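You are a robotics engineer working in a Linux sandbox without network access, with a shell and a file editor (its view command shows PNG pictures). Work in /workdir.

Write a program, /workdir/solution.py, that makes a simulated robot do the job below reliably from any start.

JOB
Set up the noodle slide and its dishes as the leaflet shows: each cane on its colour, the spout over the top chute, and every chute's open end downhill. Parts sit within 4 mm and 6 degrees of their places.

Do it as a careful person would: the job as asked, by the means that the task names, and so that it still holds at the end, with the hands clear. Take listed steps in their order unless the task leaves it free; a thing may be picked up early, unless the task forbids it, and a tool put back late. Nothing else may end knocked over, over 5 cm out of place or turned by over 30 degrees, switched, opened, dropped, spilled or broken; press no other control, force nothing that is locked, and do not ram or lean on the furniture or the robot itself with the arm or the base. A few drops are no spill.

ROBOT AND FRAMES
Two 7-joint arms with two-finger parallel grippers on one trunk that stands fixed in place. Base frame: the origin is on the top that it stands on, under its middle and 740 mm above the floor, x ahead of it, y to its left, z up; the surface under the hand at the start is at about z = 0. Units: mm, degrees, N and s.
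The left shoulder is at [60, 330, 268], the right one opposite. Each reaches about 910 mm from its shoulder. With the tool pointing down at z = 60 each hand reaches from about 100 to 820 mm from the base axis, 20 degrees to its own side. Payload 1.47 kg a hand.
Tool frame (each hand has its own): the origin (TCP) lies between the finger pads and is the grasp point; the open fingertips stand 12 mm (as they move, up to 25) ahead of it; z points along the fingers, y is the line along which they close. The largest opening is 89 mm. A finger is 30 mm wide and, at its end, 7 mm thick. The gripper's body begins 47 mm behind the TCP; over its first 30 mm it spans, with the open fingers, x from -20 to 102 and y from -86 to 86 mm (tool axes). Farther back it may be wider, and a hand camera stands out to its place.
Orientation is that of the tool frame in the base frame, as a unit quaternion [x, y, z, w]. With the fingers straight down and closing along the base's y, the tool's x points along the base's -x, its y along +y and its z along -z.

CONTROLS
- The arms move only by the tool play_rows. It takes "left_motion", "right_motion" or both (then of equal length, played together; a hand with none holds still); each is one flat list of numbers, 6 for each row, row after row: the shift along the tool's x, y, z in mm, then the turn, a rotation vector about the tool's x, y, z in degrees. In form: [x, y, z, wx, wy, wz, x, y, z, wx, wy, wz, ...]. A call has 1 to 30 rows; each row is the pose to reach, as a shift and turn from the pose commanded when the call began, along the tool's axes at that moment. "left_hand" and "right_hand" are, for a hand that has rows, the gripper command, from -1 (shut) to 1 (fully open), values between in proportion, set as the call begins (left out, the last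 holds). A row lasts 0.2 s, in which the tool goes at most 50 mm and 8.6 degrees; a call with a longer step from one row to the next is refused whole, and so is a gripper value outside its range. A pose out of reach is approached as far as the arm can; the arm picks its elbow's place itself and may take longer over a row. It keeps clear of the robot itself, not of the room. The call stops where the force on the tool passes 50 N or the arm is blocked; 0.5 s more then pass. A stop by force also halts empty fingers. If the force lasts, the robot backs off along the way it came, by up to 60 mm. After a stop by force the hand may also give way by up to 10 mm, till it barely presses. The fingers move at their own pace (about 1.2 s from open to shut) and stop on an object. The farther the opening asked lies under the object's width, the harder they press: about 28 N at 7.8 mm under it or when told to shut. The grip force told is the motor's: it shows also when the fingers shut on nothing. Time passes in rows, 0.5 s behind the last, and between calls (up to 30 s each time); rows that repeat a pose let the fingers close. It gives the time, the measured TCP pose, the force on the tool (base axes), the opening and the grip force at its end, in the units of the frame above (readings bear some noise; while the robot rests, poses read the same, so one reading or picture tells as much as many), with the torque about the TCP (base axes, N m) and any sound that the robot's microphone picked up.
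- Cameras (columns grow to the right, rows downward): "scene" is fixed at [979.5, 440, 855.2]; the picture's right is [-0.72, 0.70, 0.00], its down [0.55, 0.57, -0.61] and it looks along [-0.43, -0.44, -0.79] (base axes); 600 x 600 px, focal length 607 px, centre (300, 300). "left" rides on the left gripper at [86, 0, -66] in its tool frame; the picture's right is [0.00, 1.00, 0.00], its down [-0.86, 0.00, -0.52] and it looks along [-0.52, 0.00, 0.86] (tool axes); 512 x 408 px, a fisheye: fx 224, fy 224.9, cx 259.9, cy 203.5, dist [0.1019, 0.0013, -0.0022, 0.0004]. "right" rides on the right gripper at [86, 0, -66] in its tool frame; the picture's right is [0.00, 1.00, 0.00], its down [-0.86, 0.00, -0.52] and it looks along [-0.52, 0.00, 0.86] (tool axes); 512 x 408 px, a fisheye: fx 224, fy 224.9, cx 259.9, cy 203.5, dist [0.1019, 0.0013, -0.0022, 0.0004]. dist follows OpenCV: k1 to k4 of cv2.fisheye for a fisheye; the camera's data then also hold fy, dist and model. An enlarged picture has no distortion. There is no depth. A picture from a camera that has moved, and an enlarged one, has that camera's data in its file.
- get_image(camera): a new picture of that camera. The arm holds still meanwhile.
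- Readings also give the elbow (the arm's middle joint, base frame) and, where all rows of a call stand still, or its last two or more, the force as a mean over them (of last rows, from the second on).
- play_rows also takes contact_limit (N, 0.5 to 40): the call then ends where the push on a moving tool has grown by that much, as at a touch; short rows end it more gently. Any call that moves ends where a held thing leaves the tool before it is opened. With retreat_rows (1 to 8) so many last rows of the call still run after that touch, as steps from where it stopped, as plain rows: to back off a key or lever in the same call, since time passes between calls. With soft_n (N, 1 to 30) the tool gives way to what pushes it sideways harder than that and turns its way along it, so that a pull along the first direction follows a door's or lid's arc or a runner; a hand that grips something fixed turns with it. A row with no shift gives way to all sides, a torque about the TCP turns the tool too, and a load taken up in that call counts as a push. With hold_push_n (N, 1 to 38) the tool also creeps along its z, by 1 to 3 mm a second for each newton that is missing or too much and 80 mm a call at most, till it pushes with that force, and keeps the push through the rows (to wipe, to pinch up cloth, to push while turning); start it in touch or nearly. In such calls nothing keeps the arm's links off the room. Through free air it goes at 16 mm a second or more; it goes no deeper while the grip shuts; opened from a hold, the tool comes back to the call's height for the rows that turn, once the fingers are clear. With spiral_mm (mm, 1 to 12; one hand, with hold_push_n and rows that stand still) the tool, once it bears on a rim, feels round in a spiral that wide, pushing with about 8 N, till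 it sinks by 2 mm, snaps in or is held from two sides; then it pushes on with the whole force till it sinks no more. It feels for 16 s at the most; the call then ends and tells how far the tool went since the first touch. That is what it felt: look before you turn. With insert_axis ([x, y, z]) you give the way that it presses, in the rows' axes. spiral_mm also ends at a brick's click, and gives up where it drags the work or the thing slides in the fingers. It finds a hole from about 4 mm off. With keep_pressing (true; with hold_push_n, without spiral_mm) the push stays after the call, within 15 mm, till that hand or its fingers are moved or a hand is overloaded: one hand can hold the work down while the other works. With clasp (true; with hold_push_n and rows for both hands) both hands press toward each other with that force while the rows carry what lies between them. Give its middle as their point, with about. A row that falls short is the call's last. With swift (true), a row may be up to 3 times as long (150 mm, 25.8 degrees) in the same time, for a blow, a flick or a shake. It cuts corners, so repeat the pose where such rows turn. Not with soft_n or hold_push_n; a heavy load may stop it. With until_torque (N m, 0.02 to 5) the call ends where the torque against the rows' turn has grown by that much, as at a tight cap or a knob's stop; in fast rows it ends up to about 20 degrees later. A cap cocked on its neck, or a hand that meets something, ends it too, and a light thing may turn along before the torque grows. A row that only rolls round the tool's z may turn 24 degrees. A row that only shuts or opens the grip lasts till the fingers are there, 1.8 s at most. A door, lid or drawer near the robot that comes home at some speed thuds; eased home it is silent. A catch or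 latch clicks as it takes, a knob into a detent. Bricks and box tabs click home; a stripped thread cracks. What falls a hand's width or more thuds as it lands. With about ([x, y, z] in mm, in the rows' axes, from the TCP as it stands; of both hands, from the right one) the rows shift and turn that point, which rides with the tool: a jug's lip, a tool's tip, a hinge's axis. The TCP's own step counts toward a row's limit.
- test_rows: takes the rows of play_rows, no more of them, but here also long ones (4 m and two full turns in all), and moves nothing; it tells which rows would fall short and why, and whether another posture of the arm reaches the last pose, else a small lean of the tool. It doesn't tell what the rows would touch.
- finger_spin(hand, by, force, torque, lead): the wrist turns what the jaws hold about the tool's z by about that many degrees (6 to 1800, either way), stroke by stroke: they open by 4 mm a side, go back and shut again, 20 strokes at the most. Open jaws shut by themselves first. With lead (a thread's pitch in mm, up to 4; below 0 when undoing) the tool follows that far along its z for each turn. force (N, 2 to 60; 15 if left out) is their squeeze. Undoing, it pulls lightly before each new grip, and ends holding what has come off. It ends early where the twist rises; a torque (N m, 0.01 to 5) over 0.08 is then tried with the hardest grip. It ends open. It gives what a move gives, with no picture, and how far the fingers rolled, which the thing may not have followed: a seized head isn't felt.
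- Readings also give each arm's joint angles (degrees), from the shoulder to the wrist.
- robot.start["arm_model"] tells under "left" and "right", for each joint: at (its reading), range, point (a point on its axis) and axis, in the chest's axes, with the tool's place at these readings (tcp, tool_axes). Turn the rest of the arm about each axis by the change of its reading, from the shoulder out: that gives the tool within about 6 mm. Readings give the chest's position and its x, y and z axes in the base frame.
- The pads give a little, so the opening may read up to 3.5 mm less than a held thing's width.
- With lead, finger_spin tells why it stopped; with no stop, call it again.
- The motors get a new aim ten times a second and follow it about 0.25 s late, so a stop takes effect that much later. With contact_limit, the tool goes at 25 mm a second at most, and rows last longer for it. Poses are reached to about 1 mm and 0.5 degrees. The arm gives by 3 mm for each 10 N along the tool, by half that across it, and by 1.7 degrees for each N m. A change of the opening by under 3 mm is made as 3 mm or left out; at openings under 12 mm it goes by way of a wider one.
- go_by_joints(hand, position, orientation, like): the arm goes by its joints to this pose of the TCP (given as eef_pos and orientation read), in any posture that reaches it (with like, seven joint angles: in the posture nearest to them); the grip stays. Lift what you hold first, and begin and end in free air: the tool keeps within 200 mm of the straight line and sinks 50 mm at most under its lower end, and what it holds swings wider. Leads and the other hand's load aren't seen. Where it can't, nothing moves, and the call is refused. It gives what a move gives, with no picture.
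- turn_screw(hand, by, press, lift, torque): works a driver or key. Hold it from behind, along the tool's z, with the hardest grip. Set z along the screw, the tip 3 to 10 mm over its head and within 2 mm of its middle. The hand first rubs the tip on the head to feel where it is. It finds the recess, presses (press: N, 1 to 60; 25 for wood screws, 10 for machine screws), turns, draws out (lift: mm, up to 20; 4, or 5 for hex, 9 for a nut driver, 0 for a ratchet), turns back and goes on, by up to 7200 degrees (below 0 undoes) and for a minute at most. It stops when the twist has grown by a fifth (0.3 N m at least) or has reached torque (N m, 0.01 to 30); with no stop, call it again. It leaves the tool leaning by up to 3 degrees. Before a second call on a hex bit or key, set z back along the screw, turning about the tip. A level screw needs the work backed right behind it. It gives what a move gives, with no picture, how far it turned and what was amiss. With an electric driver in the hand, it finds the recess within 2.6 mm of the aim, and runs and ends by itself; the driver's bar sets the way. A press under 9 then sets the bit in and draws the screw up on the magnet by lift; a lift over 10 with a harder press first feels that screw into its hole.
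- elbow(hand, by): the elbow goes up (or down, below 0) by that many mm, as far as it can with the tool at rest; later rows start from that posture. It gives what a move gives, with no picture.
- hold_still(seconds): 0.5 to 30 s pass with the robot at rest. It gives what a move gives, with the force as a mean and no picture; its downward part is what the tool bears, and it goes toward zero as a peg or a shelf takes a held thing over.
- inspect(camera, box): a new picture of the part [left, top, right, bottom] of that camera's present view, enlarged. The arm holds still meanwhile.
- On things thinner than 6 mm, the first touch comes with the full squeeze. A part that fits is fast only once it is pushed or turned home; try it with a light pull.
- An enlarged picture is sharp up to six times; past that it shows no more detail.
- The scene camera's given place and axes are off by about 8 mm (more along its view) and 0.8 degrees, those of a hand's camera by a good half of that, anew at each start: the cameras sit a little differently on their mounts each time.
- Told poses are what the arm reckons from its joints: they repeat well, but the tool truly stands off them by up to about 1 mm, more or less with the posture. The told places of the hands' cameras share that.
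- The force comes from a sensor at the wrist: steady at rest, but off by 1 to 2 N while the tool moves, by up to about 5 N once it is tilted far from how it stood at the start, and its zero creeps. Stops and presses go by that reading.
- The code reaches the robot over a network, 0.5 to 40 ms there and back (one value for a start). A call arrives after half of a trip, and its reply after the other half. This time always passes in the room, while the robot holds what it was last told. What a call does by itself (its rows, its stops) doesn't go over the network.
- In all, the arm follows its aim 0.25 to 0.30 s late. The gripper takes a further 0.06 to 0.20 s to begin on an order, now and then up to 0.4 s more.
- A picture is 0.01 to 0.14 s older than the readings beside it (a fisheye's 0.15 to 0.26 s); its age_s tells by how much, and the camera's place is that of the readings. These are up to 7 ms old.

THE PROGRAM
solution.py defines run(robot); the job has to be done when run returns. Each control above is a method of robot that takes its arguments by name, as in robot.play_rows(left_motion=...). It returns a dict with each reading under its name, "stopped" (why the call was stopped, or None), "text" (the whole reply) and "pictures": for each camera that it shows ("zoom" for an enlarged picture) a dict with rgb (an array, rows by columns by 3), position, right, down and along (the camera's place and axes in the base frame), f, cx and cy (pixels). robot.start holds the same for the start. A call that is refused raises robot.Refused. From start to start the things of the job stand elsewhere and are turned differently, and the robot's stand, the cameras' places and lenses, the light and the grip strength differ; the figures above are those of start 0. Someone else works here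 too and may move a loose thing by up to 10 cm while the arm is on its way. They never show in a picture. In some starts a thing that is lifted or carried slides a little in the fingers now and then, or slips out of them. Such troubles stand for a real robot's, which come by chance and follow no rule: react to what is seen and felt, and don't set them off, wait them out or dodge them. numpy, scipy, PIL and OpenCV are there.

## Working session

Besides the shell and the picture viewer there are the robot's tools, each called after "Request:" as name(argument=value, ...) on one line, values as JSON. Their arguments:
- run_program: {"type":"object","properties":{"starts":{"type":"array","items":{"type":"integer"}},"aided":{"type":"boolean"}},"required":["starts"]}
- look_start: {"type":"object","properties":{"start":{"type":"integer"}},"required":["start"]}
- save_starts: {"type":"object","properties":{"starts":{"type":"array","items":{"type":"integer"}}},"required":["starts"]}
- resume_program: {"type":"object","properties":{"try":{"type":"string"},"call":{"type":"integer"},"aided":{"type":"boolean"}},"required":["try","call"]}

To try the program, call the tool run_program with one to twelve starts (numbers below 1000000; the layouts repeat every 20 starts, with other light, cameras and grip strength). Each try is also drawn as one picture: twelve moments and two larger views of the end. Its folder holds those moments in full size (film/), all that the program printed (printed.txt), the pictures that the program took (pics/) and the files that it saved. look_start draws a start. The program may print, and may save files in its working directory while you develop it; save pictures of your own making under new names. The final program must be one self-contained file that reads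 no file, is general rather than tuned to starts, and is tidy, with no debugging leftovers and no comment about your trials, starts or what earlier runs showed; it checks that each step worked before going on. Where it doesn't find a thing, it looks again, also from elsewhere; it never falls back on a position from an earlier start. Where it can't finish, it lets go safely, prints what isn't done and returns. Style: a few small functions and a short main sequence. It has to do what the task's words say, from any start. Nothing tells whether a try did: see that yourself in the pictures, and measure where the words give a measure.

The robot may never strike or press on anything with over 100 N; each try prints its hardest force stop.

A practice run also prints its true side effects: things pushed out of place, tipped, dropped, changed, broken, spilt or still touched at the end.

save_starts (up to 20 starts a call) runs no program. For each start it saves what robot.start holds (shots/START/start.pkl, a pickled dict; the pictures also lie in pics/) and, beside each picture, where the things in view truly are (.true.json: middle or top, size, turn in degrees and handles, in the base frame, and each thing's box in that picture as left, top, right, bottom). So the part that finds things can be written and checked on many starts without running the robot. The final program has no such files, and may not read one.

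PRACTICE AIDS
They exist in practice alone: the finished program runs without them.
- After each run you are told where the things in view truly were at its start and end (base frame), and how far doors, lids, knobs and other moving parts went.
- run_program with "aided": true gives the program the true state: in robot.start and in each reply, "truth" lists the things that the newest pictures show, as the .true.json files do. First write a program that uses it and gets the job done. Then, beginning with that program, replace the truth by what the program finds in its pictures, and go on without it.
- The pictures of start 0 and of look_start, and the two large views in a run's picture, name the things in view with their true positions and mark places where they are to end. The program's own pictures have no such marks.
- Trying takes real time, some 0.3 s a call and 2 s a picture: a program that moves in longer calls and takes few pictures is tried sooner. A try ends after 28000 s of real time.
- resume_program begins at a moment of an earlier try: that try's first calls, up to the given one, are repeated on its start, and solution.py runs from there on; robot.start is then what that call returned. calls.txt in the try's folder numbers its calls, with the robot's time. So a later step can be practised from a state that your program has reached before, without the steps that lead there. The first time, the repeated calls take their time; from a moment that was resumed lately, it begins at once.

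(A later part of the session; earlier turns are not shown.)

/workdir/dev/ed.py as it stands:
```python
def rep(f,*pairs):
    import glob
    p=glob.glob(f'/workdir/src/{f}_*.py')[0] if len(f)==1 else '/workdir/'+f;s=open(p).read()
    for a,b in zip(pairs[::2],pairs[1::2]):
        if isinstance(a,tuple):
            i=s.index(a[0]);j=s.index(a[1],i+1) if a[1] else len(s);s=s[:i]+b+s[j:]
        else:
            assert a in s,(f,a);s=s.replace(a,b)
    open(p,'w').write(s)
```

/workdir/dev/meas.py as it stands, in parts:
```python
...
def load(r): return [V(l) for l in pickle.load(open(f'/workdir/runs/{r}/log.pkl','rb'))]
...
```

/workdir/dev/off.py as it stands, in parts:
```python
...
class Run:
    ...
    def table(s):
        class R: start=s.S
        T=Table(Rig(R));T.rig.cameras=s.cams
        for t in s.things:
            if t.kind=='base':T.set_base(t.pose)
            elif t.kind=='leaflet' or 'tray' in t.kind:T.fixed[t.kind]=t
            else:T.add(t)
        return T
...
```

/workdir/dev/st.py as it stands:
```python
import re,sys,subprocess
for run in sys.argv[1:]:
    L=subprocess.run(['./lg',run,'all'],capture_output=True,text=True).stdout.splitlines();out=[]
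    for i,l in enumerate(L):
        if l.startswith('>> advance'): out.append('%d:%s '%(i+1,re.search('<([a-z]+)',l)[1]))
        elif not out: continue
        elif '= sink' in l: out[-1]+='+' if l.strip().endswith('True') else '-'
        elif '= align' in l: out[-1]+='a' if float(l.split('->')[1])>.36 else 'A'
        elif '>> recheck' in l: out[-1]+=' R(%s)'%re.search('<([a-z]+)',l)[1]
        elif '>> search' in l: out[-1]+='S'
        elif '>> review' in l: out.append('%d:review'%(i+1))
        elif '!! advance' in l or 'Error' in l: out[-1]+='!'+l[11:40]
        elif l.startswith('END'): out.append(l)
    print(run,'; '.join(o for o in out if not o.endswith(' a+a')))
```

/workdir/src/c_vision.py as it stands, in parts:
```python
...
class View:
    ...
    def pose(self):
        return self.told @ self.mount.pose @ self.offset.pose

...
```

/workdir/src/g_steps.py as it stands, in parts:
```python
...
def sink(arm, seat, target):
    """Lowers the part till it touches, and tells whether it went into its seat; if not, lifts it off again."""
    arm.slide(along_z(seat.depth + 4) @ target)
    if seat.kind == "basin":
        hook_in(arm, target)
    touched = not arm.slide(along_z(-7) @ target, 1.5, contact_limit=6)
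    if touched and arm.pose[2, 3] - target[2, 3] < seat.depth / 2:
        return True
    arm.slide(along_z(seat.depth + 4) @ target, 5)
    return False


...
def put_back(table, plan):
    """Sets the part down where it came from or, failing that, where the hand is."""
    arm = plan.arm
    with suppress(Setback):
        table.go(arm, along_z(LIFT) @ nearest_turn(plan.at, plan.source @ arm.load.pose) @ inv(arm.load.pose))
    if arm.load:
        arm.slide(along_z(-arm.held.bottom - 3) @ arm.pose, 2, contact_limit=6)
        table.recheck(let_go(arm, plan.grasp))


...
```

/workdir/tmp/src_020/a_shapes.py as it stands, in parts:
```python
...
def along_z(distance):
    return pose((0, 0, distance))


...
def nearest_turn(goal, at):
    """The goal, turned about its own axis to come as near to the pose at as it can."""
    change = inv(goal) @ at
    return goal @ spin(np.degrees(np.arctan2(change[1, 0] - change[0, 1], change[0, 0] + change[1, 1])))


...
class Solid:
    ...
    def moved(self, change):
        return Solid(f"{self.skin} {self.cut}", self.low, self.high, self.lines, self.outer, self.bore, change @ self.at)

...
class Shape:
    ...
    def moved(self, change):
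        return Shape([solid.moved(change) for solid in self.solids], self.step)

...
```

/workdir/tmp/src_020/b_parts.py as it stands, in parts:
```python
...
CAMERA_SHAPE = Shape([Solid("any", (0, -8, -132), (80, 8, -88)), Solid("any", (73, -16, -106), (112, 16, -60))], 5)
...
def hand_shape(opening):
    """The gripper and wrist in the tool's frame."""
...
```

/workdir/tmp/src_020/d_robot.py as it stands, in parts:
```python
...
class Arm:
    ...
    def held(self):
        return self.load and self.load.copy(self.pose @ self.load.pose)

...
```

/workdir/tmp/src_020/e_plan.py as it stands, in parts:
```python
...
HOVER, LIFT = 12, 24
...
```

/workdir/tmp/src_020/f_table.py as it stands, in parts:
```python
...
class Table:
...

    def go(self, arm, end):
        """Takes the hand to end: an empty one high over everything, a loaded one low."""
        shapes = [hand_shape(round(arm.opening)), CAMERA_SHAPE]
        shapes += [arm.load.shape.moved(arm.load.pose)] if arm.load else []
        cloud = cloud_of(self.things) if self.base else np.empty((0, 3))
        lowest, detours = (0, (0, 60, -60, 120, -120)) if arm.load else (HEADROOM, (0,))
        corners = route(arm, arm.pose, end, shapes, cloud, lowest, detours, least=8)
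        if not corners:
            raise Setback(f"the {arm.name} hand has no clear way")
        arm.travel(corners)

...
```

View /workdir/tmp/a.png

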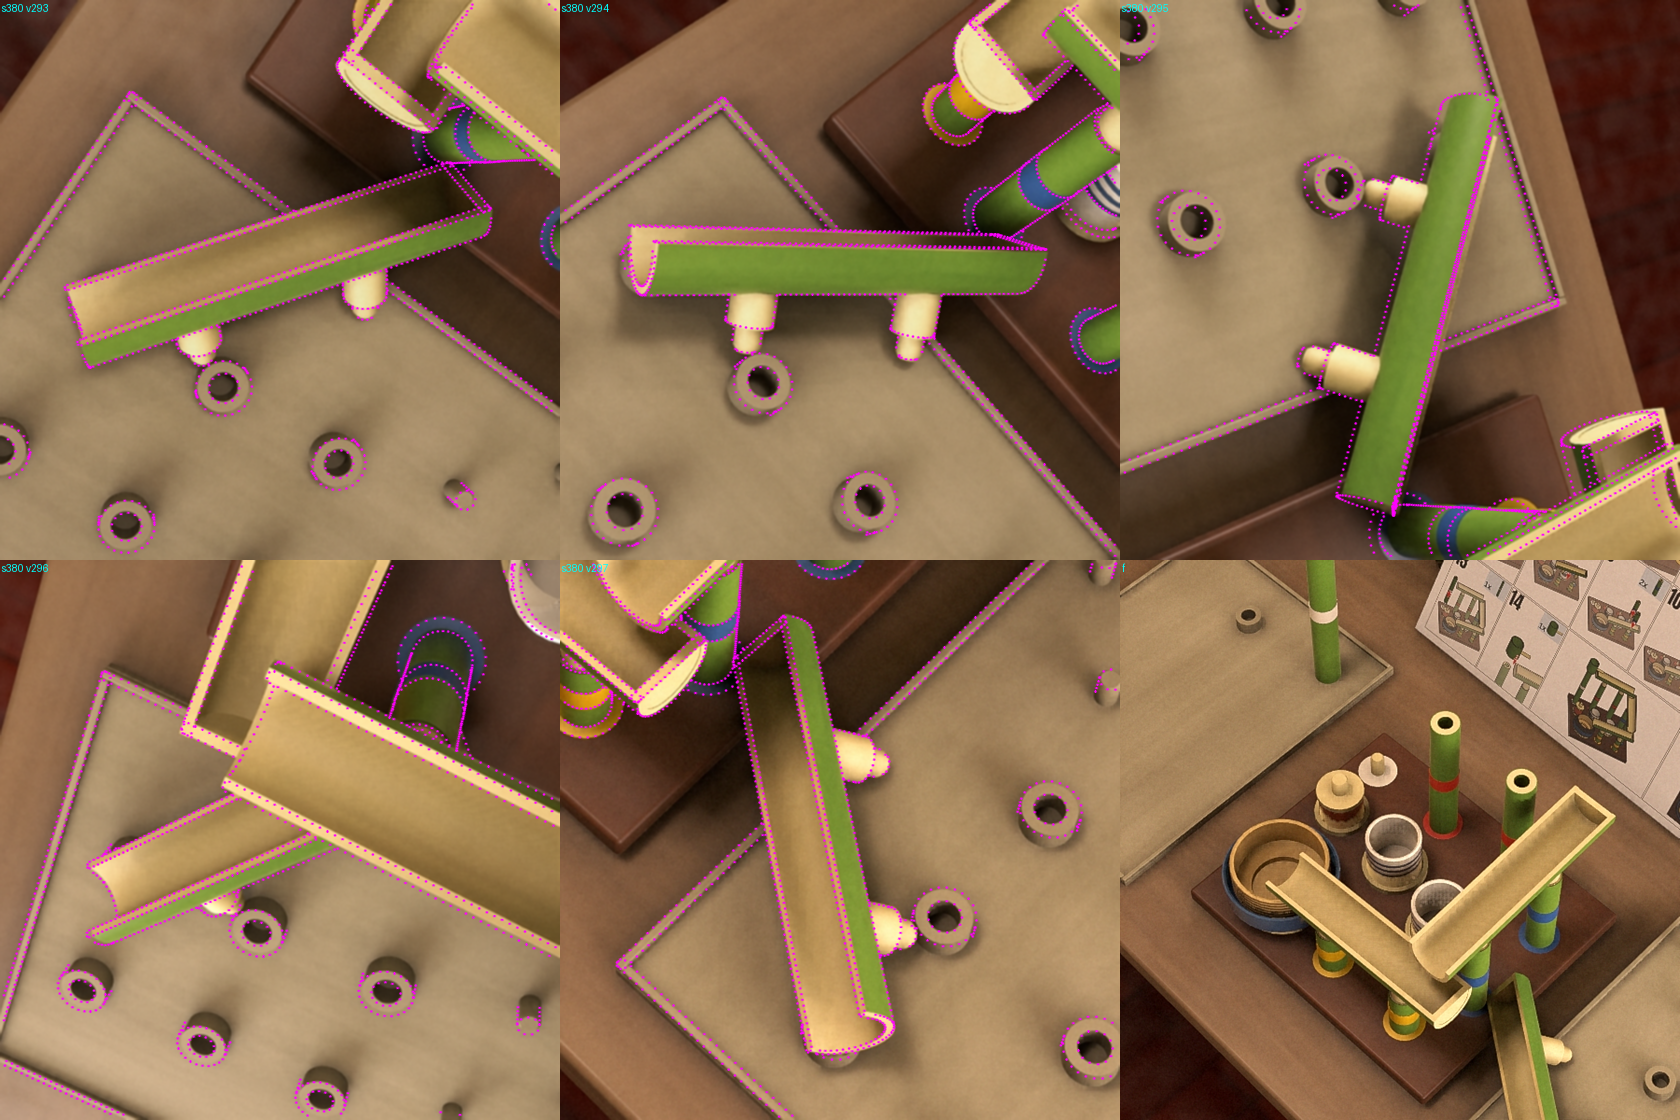

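```bash
cd /workdir && ./py - <<'E'
from ed import rep
rep('g','''    if touched and arm.pose[2, 3] - target[2, 3] < seat.depth / 2:''','''    if (touched or seat.lean > 15) and arm.pose[2, 3] - target[2, 3] < seat.depth / 2:''',
'''        table.go(arm, along_z(LIFT) @ nearest_turn(plan.at, plan.source @ arm.load.pose) @ inv(arm.load.pose))
''','''        source = nearest_turn(plan.at, plan.source @ arm.load.pose) @ inv(arm.load.pose)
        table.go(arm, along_z(2 * LIFT) @ source, sag=LIFT)
''')
rep('f','''    def go(self, arm, end):
        """Takes the hand to end: an empty one high over everything, a loaded one low."""
        shapes = [hand_shape(round(arm.opening)), CAMERA_SHAPE]
        shapes += [arm.load.shape.moved(arm.load.pose)] if arm.load else []
''','''    def go(self, arm, end, sag=0):
        """Takes the hand to end: an empty one high over everything, a loaded one low, with room for its load to sag."""
        shapes = [hand_shape(round(arm.opening)), CAMERA_SHAPE]
        if arm.load:
            shapes += [arm.load.shape.moved(inv(arm.pose) @ along_z(-drop) @ arm.held.pose) for drop in {0, sag}]
''')
E
sleep 400; cat tmp/o1.txt tmp/o2.txt | grep -v "^start4[0467]"; ./lq 020_start48 539 565 | cut -c1-200; ./lq 020_start43 578 640 | cut -c1-200;  ./lq 020_start49 503 573 | cut -c1-200
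```

```text
020_start47 95 265s
020_start40 85 207s
start43 pin_down held 249 spout d [-0.8  0.1 -3.3] a 0 y 12 lean 89>89  0.73>0.75 
020_start43 86 283s
start49 align held 231 white cane d [ -1.2  -1.  -14.6] a 1 y -0 lean 6>6  0.55>0.78 
020_start49 82 219s
start17 align held 104 lid d [ 0.1  0.1 -0.4] a 5 y 0 lean 3>8  0.81>0.83 [0.5 1.2 1.4] tilt 0
020_start44 88 246s
020_start46 87 225s
start48 pin_down  276 cup d [-0.8 -0.8  2.1] a 2 y 0 lean 0>2  0.86>0.90 
start48 pin_down  286 spout d [ 0.   0.  -1.9] a 2 y 0 lean 2>0  0.74>0.75 
020_start48 82 276s
start13 pin_down  149 lid d [ 1.1 -2.3 -3.8] a 16 y 0 lean 137>136  0.49>0.49 [-227.6 -615.5    4.6] tilt 0
start13 pin_down held 219 yellow cane d [-0.6 -1.1 -0.5] a 2 y -0 lean 89>91  0.72>0.73 [ 0.6 -1.2 -3.6] tilt 90
start13 pin_down  247 yellow cane d [0.9 0.2 4.8] a 1 y -0 lean 2>1  0.54>0.52 [-0.2 -0.1  2.9] tilt 0
019_start13 127 319s
>> advance s232 call 554 <white cane 
 PLAN left <white cane [449.8 -229.9 8.3 0 -0.2 -88.8] > w 24/46 seatc 0 src [452.8 -225 185.8 -9.1 -17.1 62.3] roll 293 dst [613.9 101.4 193.5 1.5 -19.5 94.3] roll 293
 = pin_down s235-236 <white cane [447.5 -232.3 3.7 -0.6 -0.8 -91.1] > v185,v186 3 -> 0.87
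>> recheck s237 call 563 <white cane [449.8 -229.9 8.3 0 -0.2 -88.8] >
 = pin_down s239-240 <white cane [449.2 -230.2 7.8 0.1 -0.1 -94] > v187,v188,v189 -> 0.81
 + <white cane [449.2 -230.2 7.8 0.1 -0.1 -94] > loose
!! advance it was not where it had been seen
>> advance s244 call 598 <spout 
 PLAN right <spout [353.8 -278.8 20.7 -1.3 57.3 1.2] > w 42/52 seatc 0 src [352.6 -226.6 38.8 -0.3 13.8 91.3] roll 97 dst [462.5 -374.5 47.4 11.8 11.8 45] roll 119
 = pin_down s247-248 <spout [352 -281.1 17.4 -0.1 57.3 0.2] > v199,v200 3 -> 0.80
 = pin_down s249-250 <spout [352.8 -281.9 17.1 -1.1 57.3 1.3] > v201 3 -> 0.73
 = align s251-252 <spout [427.6 -410.1 78 39.9 41 -43.8] > v202,v203 3 -> 0.73
 = align s253-254 <spout [426.3 -410.3 74.8 40.6 40.4 -44.9] > v204,v205 6 -> 0.72
 = sink True
 = align s257-258 <spout [430.4 -412 25.8 40.4 40.6 -45] > v206,v207 -> 0.86
>> recheck s259 call 621 <spout [427.2 -411 24.9 40.3 40.7 -44.4] >
 = pin_down s261-262 <spout [429.3 -411.7 26.1 40.6 40.4 -45.2] > v208,v209,v210,v211,v212 -> 0.82
 + <spout [429.3 -411.7 26.1 40.6 40.4 -45.2] > loose
 = base s264 v213 moved [-0.01, 0.01, -0.01] 0.84 0.51 0.81 0.88 0.94 0.49 0.91 0.73 0.71 0.87 0.84 0.81 0.80 0.80 0.74 0.80 0.83
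>> advance s265 call 643 <spout 
 PLAN right <spout [429.3 -411.7 26.1 40.6 40.4 -45.2] > w 42/64 seatc 0 src [469.3 -371.9 45.3 -31.3 -31.2 -135.1] roll 317 dst [523.2 -135.3 240.3 -36.2 6.7 -10.5] roll 219
 = pin_down s268-269 <spout [428.1 -414.1 22 39.9 41.1 -44.5] > v215,v216 3 -> 0.89
 = pin_down s270-271 <spout [428.9 -412.7 24 40.7 40.3 -45.4] > v217 3 -> 0.88
 = align s272-273 <spout [508.9 -133.9 209.8 1.4 1.5 99.5] > v218,v219 3 -> 0.78
>> advance s224 call 520 <white cane 
 PLAN right <white cane [434.6 -275.9 7 0.1 -0.2 -90.5] > w 24/46 seatc 0 src [434.8 -276.4 173.6 -0.1 0.2 -72.1] roll 260 dst [488.8 -169.2 182.6 -0 -0 -94.2] roll 295
 = pin_down s227-228 <white cane [436.1 -277.4 8.4 -0 0.1 -89.4] > v180,v181 3 -> 0.74
 = pin_down s229-230 <white cane [435.4 -277.2 7.7 0.2 0.3 -92.9] > v182 3 -> 0.61
 = align s231-232 <white cane [478.2 -183.8 33.4 3.9 4.1 -113.1] > v183,v184 3 -> 0.55
 = align s233-234 <white cane [493 -187.3 34.7 -1.6 6 -114.8] > v185,v186 6 -> 0.79
 = align s235-236 <white cane [490.1 -172.6 48 -0.3 1.2 -111.1] > v187,v188 9 -> 0.78
 = sink True
 = align s239-240 <white cane [488.7 -169.5 17.3 -0.1 0.2 -118] > v189,v190 -> 0.78
 + <white cane [488.7 -169.5 17.3 -0.1 0.2 -118] > BUILT [0.3 0.1 1.3 -0.1 -0.2 -0]
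 = base s241 v191 moved [0.14, -0.08, 0.04] 0.85 0.51 0.92 0.88 0.92 0.59 0.86 0.57 0.63 0.87 0.88 0.82 0.75 0.85 0.85 0.77 0.85
>> advance s242 call 556 <spout 
 PLAN right <spout [418 -340.2 22 -47.7 -28.2 128.7] > w 42/64 seatc 0 src [375 -365.6 46.4 13.1 7.8 30.6] roll 134 dst [498.8 -174.3 238.4 -44 23 -27.6] roll 242
 = pin_down s245-246 <spout [418.3 -340.3 21.8 -48.1 -28.5 127.5] > v193,v194 3 -> 0.73
 = pin_down s247-248 <spout [417.7 -340 20.4 -47.9 -28.9 127.5] > v195 3 -> 0.80
 = align s249-250 <spout [490.4 -169.1 207.9 -1.7 -0.1 91.6] > v196,v197 3 -> 0.68
 = sink True
 = align s253-254 <spout [485.3 -167.3 185 -0.3 0.5 89.6] > v198,v199 -> 0.59
>> recheck s255 call 577 <spout [490.5 -169 186.2 -0.1 0.1 91.7] >
 = pin_down s257-258 <spout [488.9 -168.8 183.8 0 -0.1 93.4] > v200,v201,v202 -> 0.69
 + <spout [488.9 -168.8 183.8 0 -0.1 93.4] > BUILT [0.3 0 -0.2 -0.1 -0 1.5]
 = base s260 v203 moved [-0.07, 0.16, -0.1] 0.84 0.49 0.90 0.89 0.92 0.56 0.85 0.58 0.62 0.86 0.88 0.83 0.75 0.85 0.85 0.75 0.89 0.71
>> review s261 call 590 
```

```bash
cd /workdir && for d in runs/01[5-9]_* runs/020_*; do [ -f $d/log.txt ] && grep -B4 "left the tool" $d/log.txt | grep -E "^    \. " | tail -n +1 | awk -v d=$d '/_hand/{t0=$3; z0=$0} /left the tool/{match($0,/stopped in row [0-9]+/); print d, $2, "dt", $3-t0, "rows", $5, substr($0,RSTART,RLENGTH)}'; done; ./lq 020_start49 503 525 1 | cut -c1-160
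```

```text
runs/019_start16 208 dt 4.7 rows 26 stopped in row 5
runs/019_start16 238 dt 5.2 rows 30 stopped in row 5
runs/020_start41 198 dt 3.5 rows 13 stopped in row 6
runs/020_start41 292 dt 7 rows 30 stopped in row 16
runs/020_start44 270 dt 4.7 rows 27 stopped in row 10
runs/020_start44 662 dt 4.1 rows 19 stopped in row 5
runs/020_start47 502 dt 4.1 rows 30 stopped in row 4
runs/020_start47 656 dt 5.6 rows 21 stopped in row 9
>> advance s224 call 520 <white cane 
 PLAN right <white cane [434.6 -275.9 7 0.1 -0.2 -90.5] > w 24/46 seatc 0 src [434.8 -276.4 173.6 -0.1 0.2 -72.1] roll 260 dst [488.8 -169.2 182.6 -0 -0 -94.2] 
 521 877.40 r 1 right_hand [330.3 -519.8 359.6 -0.1 -0.1 94.7] F [1.4 -0.2 0.5] w 45.6 
 526 886.00 r 3 [434.8 -276.5 221.8 -0.1 0.3 -72] F [0.5 0.3 0.7] w 45.6 
 = pin_down s227-228 <white cane [436.1 -277.4 8.4 -0 0.1 -89.4] > v180,v181 3 -> 0.74
 529 887.60 r 2 [436.1 -276.4 222.8 0.3 -0.1 -72] F [0.6 -0.1 0.6] w 45.6 
 530 890.40 r 11 cl [435.8 -276.5 175.2 0.2 -0.1 -72] F [0.8 0.2 1] w 45.6 
 = pin_down s229-230 <white cane [435.4 -277.2 7.7 0.2 0.3 -92.9] > v182 3 -> 0.61
 532 892.10 r 1 right_hand [436 -276.8 175.3 -0 -0.4 -72] F [1.3 -0.3 1.2] w 22.4 
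 533 893.90 r 6 [436 -277.3 199.1 -0.1 -0.3 -72] F [0.8 0 0.4] w 22.4 
 534 896.20 r 8 [488.6 -168.9 225.8 -0.2 0 -94.5] F [0.1 -0.5 0.1] w 22.4 
 535 897.80 r 5 cl [489.1 -169.8 215.1 -0.1 0.1 -94.5] F [0.6 0.4 0.4] w 22.4 
 = align s231-232 <white cane [478.2 -183.8 33.4 3.9 4.1 -113.1] > v183,v184 3 -> 0.55
 538 901.80 r 3 [487.7 -169.3 230.9 4.1 4.3 -94.1] F [0.4 -0.3 0.3] w 22.4 
 = align s233-234 <white cane [493 -187.3 34.7 -1.6 6 -114.8] > v185,v186 6 -> 0.79
 541 906.00 r 2 [489 -171.4 245.1 2.4 10.5 -94.3] F [0.8 0 0.1] w 22.4 
 = align s235-236 <white cane [490.1 -172.6 48 -0.3 1.2 -111.1] > v187,v188 9 -> 0.78
 544 909.70 r 2 [488.7 -172.3 237.5 2.3 11.4 -94.4] F [0.4 0.2 0.5] w 22.4 
 545 914.00 r 22 cl [489 -172 214.5 2.2 11.5 -94.4] F [0.2 0 1.1] w 22.4 stopped in row 19 touch
```

```bash
cd /workdir && ls -la runs/020_start41 runs/020_start45; ./py dev/st.py 020_start41 020_start45; tail -8 runs/020_start41/log.txt | cut -c1-220; echo; tail -8 runs/020_start45/log.txt | cut -c1-220; cat runs/020_start4[15]/printed.txt; df -h /workdir | tail -1; free -g | head -2
```

```text
runs/020_start41:
total 276
drwxr-xr-x  4 agent agent   4096 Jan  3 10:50 .
drwxr-xr-x 53 agent agent   4096 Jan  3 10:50 ..
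drwxr-xr-x  2 agent agent  36864 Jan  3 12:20 .link
-rw-r--r--  1 agent agent 112740 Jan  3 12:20 log.txt
drwxr-xr-x  2 agent agent  20480 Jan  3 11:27 pics
-rw-r--r--  1 agent agent    109 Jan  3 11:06 printed.txt
-rw-r--r--  1 agent agent  86067 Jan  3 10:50 solution.py

runs/020_start45:
total 256
drwxr-xr-x  4 agent agent  4096 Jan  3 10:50 .
drwxr-xr-x 53 agent agent  4096 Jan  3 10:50 ..
drwxr-xr-x  2 agent agent 36864 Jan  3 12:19 .link
-rw-r--r--  1 agent agent 94117 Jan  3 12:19 log.txt
drwxr-xr-x  2 agent agent 20480 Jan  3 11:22 pics
-rw-r--r--  1 agent agent     0 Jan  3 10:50 printed.txt
-rw-r--r--  1 agent agent 86067 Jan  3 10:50 solution.py
020_start41 181:cup !it slipped out of the fingersS; 213:cup  R(cup)!it was not where it had been S; 274:cup !it slipped out of the fingersS; 586:red aa+a; 671:spout a+a R(spout); 743:review R(cup); 773:cup  R(cup)
020_start45 546:spout a+a R(spout); 588:spout aa+a; 621:review R(cup); 652:cup  R(cup)
  = pin_down s331-332 <lid [ 576.8 -126.7   41.1    0.    -0.    90.2] > v258,v259,v260,v261  -> 0.88 cpu 1.8
  = pin_down s333-334 <chute [674.2  14.   54.   -0.5   0.3 -87.2] > v258,v259,v260,v261  -> 0.85 cpu 3.1
  = pin_down s335-336 <chute [579.3  73.7  99.1  -0.2  -0.1   3. ] > v258,v259,v260,v261  -> 0.81 cpu 3.4
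  = pin_down s337-338 <chute [518.7 -21.1 143.8  -0.6  -0.1  92.6] > v258,v259,v260,v261  -> 0.83 cpu 3.5
  = pin_down s339-340 <spout [ 523.3 -138.4  183.7    0.6   -0.7   91.3] > v258,v259,v260,v261  -> 0.77 cpu 6.4
>> advance s341 call 789  <cup [596.6  14.6  16.   -0.   -0.   92.8] > 
>> recheck s343 call 789  <cup [596.6  15.4  60.    0.2  -0.1 -88.5] >
>> study s344 call 789  <cup [596.6  15.4  60.    0.2  -0.1 -88.5] >

  = pin_down s289-290 <lid [ 545.8 -118.5   41.2    0.1   -0.3   93.8] > v215,v216,v217,v218  -> 0.86 cpu 1.6
  = pin_down s291-292 <chute [645.6  19.3  54.   -0.3   0.3 -88.1] > v215,v216,v217,v218  -> 0.84 cpu 3.2
  = pin_down s293-294 <chute [552.   80.7  98.9  -0.2   0.3   1.9] > v215,v216,v217,v218  -> 0.76 cpu 3.5
  = pin_down s295-296 <chute [489.8 -12.3 144.   -0.7  -0.1  92. ] > v215,v216,v217,v218  -> 0.79 cpu 3.5
  = pin_down s297-298 <spout [ 492.4 -130.6  183.8    0.2   -0.4   88.4] > v215,v216,v217,v218  -> 0.71 cpu 6.2
>> advance s299 call 661  <cup [568.1  21.5  16.    0.   -0.   91.8] > 
>> recheck s301 call 661  <cup [567.1  21.   60.8  -0.2  -0.6 -89.6] >
>> study s302 call 661  <cup [567.1  21.   60.8  -0.2  -0.6 -89.6] >
cup: it slipped out of the fingers
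cup: it was not where it had been seen
cup: it slipped out of the fingers
/dev/vda        252G   12G   70G  14% /
               total        used        free      shared  buff/cache   available
Mem:               3           1           2           0           0           2
```

```bash
cd /workdir && ./lq 020_start41 743 775 | cut -c1-200; ./lq 020_start45 621 655 | cut -c1-200; ls runs/020_start45/pics | tail -24 | tr '\n' ' '; ls runs/020_start41/pics | tail -24 | tr '\n' ' '; for d in runs/020_* runs/019_*; do grep -h "= plan_move" $d/log.txt | awk '{print $NF}' | sort -n | tail -3 | tr '\n' ' '; echo $d; done; pgrep -fa t17
```

```text
>> review s319 call 766 
 = pin_down s320-321 <basket [663.8 -101.3 19.5 0.1 -0.1 96.1] > v258,v259,v260,v261 -> 0.82
 = pin_down s322-323 <cup [579.1 -56 16.4 0.3 0.2 93.3] > v258,v259,v260,v261 -> 0.90
 = pin_down s324-325 <cup [597 14.7 19.7 -0.3 0.7 95.1] > v258,v259,v260,v261 -> 0.87
>> recheck s326 call 778 <cup [596.6 14.6 16 -0 -0 92.8] >
 = pin_down s328-329 <cup [596.6 15.4 60 0.2 -0.1 -88.5] > v262,v263,v264 -> 0.73
 + <cup [596.6 15.4 60 0.2 -0.1 -88.5] > loose
 = pin_down s331-332 <lid [576.8 -126.7 41.1 0 -0 90.2] > v258,v259,v260,v261 -> 0.88
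 = pin_down s333-334 <chute [674.2 14 54 -0.5 0.3 -87.2] > v258,v259,v260,v261 -> 0.85
 = pin_down s335-336 <chute [579.3 73.7 99.1 -0.2 -0.1 3] > v258,v259,v260,v261 -> 0.81
 = pin_down s337-338 <chute [518.7 -21.1 143.8 -0.6 -0.1 92.6] > v258,v259,v260,v261 -> 0.83
 = pin_down s339-340 <spout [523.3 -138.4 183.7 0.6 -0.7 91.3] > v258,v259,v260,v261 -> 0.77
>> advance s341 call 789 <cup 
>> recheck s343 call 789 <cup [596.6 15.4 60 0.2 -0.1 -88.5] >
>> review s277 call 637 
 = pin_down s278-279 <basket [632.9 -95.6 19.7 0.2 0.3 91.2] > v215,v216,v217,v218 -> 0.78
 = pin_down s280-281 <cup [550.9 -48.7 16.5 -0 0.1 97.4] > v215,v216,v217,v218 -> 0.84
 = pin_down s282-283 <cup [563 29.9 21.9 7.8 -11.4 89.5] > v215,v216,v217,v218 -> 0.87
>> recheck s284 call 649 <cup [568.1 21.5 16 0 -0 91.8] >
 = pin_down s286-287 <cup [567.1 21 60.8 -0.2 -0.6 -89.6] > v219,v220,v221 -> 0.77
 + <cup [567.1 21 60.8 -0.2 -0.6 -89.6] > loose
 = pin_down s289-290 <lid [545.8 -118.5 41.2 0.1 -0.3 93.8] > v215,v216,v217,v218 -> 0.86
 = pin_down s291-292 <chute [645.6 19.3 54 -0.3 0.3 -88.1] > v215,v216,v217,v218 -> 0.84
 = pin_down s293-294 <chute [552 80.7 98.9 -0.2 0.3 1.9] > v215,v216,v217,v218 -> 0.76
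 = pin_down s295-296 <chute [489.8 -12.3 144 -0.7 -0.1 92] > v215,v216,v217,v218 -> 0.79
 = pin_down s297-298 <spout [492.4 -130.6 183.8 0.2 -0.4 88.4] > v215,v216,v217,v218 -> 0.71
>> advance s299 call 661 <cup 
>> recheck s301 call 661 <cup [567.1 21 60.8 -0.2 -0.6 -89.6] >
676_zoom.json 676_zoom.png 677_zoom.json 677_zoom.png 683_zoom.json 683_zoom.png 684_zoom.json 684_zoom.png 689_zoom.json 689_zoom.png 690_zoom.json 690_zoom.png 694_zoom.json 694_zoom.png 698_zoom.json 698_zoom.png 701_zoom.json 701_zoom.png 708_zoom.json 708_zoom.png 713_zoom.json 713_zoom.png 714_zoom.json 714_zoom.png 810_zoom.json 810_zoom.png 811_zoom.json 811_zoom.png 816_zoom.json 816_zoom.png 817_zoom.json 817_zoom.png 821_zoom.json 821_zoom.png 822_zoom.json 822_zoom.png 826_zoom.json 826_zoom.png 830_zoom.json 830_zoom.png 833_zoom.json 833_zoom.png 840_zoom.json 840_zoom.png 843_zoom.json 843_zoom.png 844_zoom.json 844_zoom.png 8.3 12.8 13.6 runs/020_start40
6.3 8.2 8.9 runs/020_start41
8.8 10.6 21.1 runs/020_start42
8.1 8.5 9.6 runs/020_start43
6.7 7.3 10.3 runs/020_start44
9.1 10.7 11.3 runs/020_start45
10.9 12.6 16.2 runs/020_start46
7.3 9.7 17.2 runs/020_start47
6.1 8.5 10.4 runs/020_start48
5.8 7.0 10.0 runs/020_start49
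13.6 15.5 27.7 runs/019_start10
22.5 24.9 97.3 runs/019_start13
17.8 23.0 24.1 runs/019_start15
15.3 16.9 20.2 runs/019_start16
13.0 14.1 15.7 runs/019_start17
14.3 16.3 17.2 runs/019_start18
76.9 321.9 338.5 runs/019_start19
12.6 13.2 22.6 runs/019_start20
```

```bash
cd /workdir && pkill -f t17; ./py - <<'E'
import cv2,numpy as np
fs=[f'runs/020_start45/pics/{n}_zoom.png' for n in (690,694,698,701,708,713,714)]+[None]+[f'runs/020_start41/pics/{n}_zoom.png' for n in (822,826,830,833,840,843,844)]+[None]
ims=[cv2.resize(cv2.imread(f),(480,480)) if f else np.zeros((480,480,3),np.uint8) for f in fs]
cv2.imwrite('tmp/a.png',np.vstack([np.hstack(ims[i:i+4]) for i in range(0,16,4)]))
E
cat tmp/o1.txt tmp/o2.txt | grep -v "^start4"
```

```text
020_start47 95 265s
020_start40 85 207s
020_start43 86 283s
020_start49 82 219s
start17 align held 104 lid d [ 0.1  0.1 -0.4] a 5 y 0 lean 3>8  0.81>0.83 [0.5 1.2 1.4] tilt 0
start17 pin_down  411 chute d [0.6 0.9 5. ] a 8 y -0 lean 57>65  0.58>0.63 [ -1.3   0.6 -13.7] tilt 58
start17 pin_down  419 chute d [1.9 1.3 6.1] a 7 y -1 lean 58>65  0.57>0.64 [ -0.    0.9 -13.9] tilt 58
start17 pin_down  427 chute d [ 0.6 -0.1  4.7] a 6 y 1 lean 58>64  0.55>0.60 [ -0.4  -0.6 -16.5] tilt 58
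020_start44 88 246s
020_start46 87 225s
020_start48 82 276s
start13 pin_down  149 lid d [ 1.1 -2.3 -3.8] a 16 y 0 lean 137>136  0.49>0.49 [-227.6 -615.5    4.6] tilt 0
start13 pin_down held 219 yellow cane d [-0.6 -1.1 -0.5] a 2 y -0 lean 89>91  0.72>0.73 [ 0.6 -1.2 -3.6] tilt 90
start13 pin_down  247 yellow cane d [0.9 0.2 4.8] a 1 y -0 lean 2>1  0.54>0.52 [-0.2 -0.1  2.9] tilt 0
019_start13 127 319s
```

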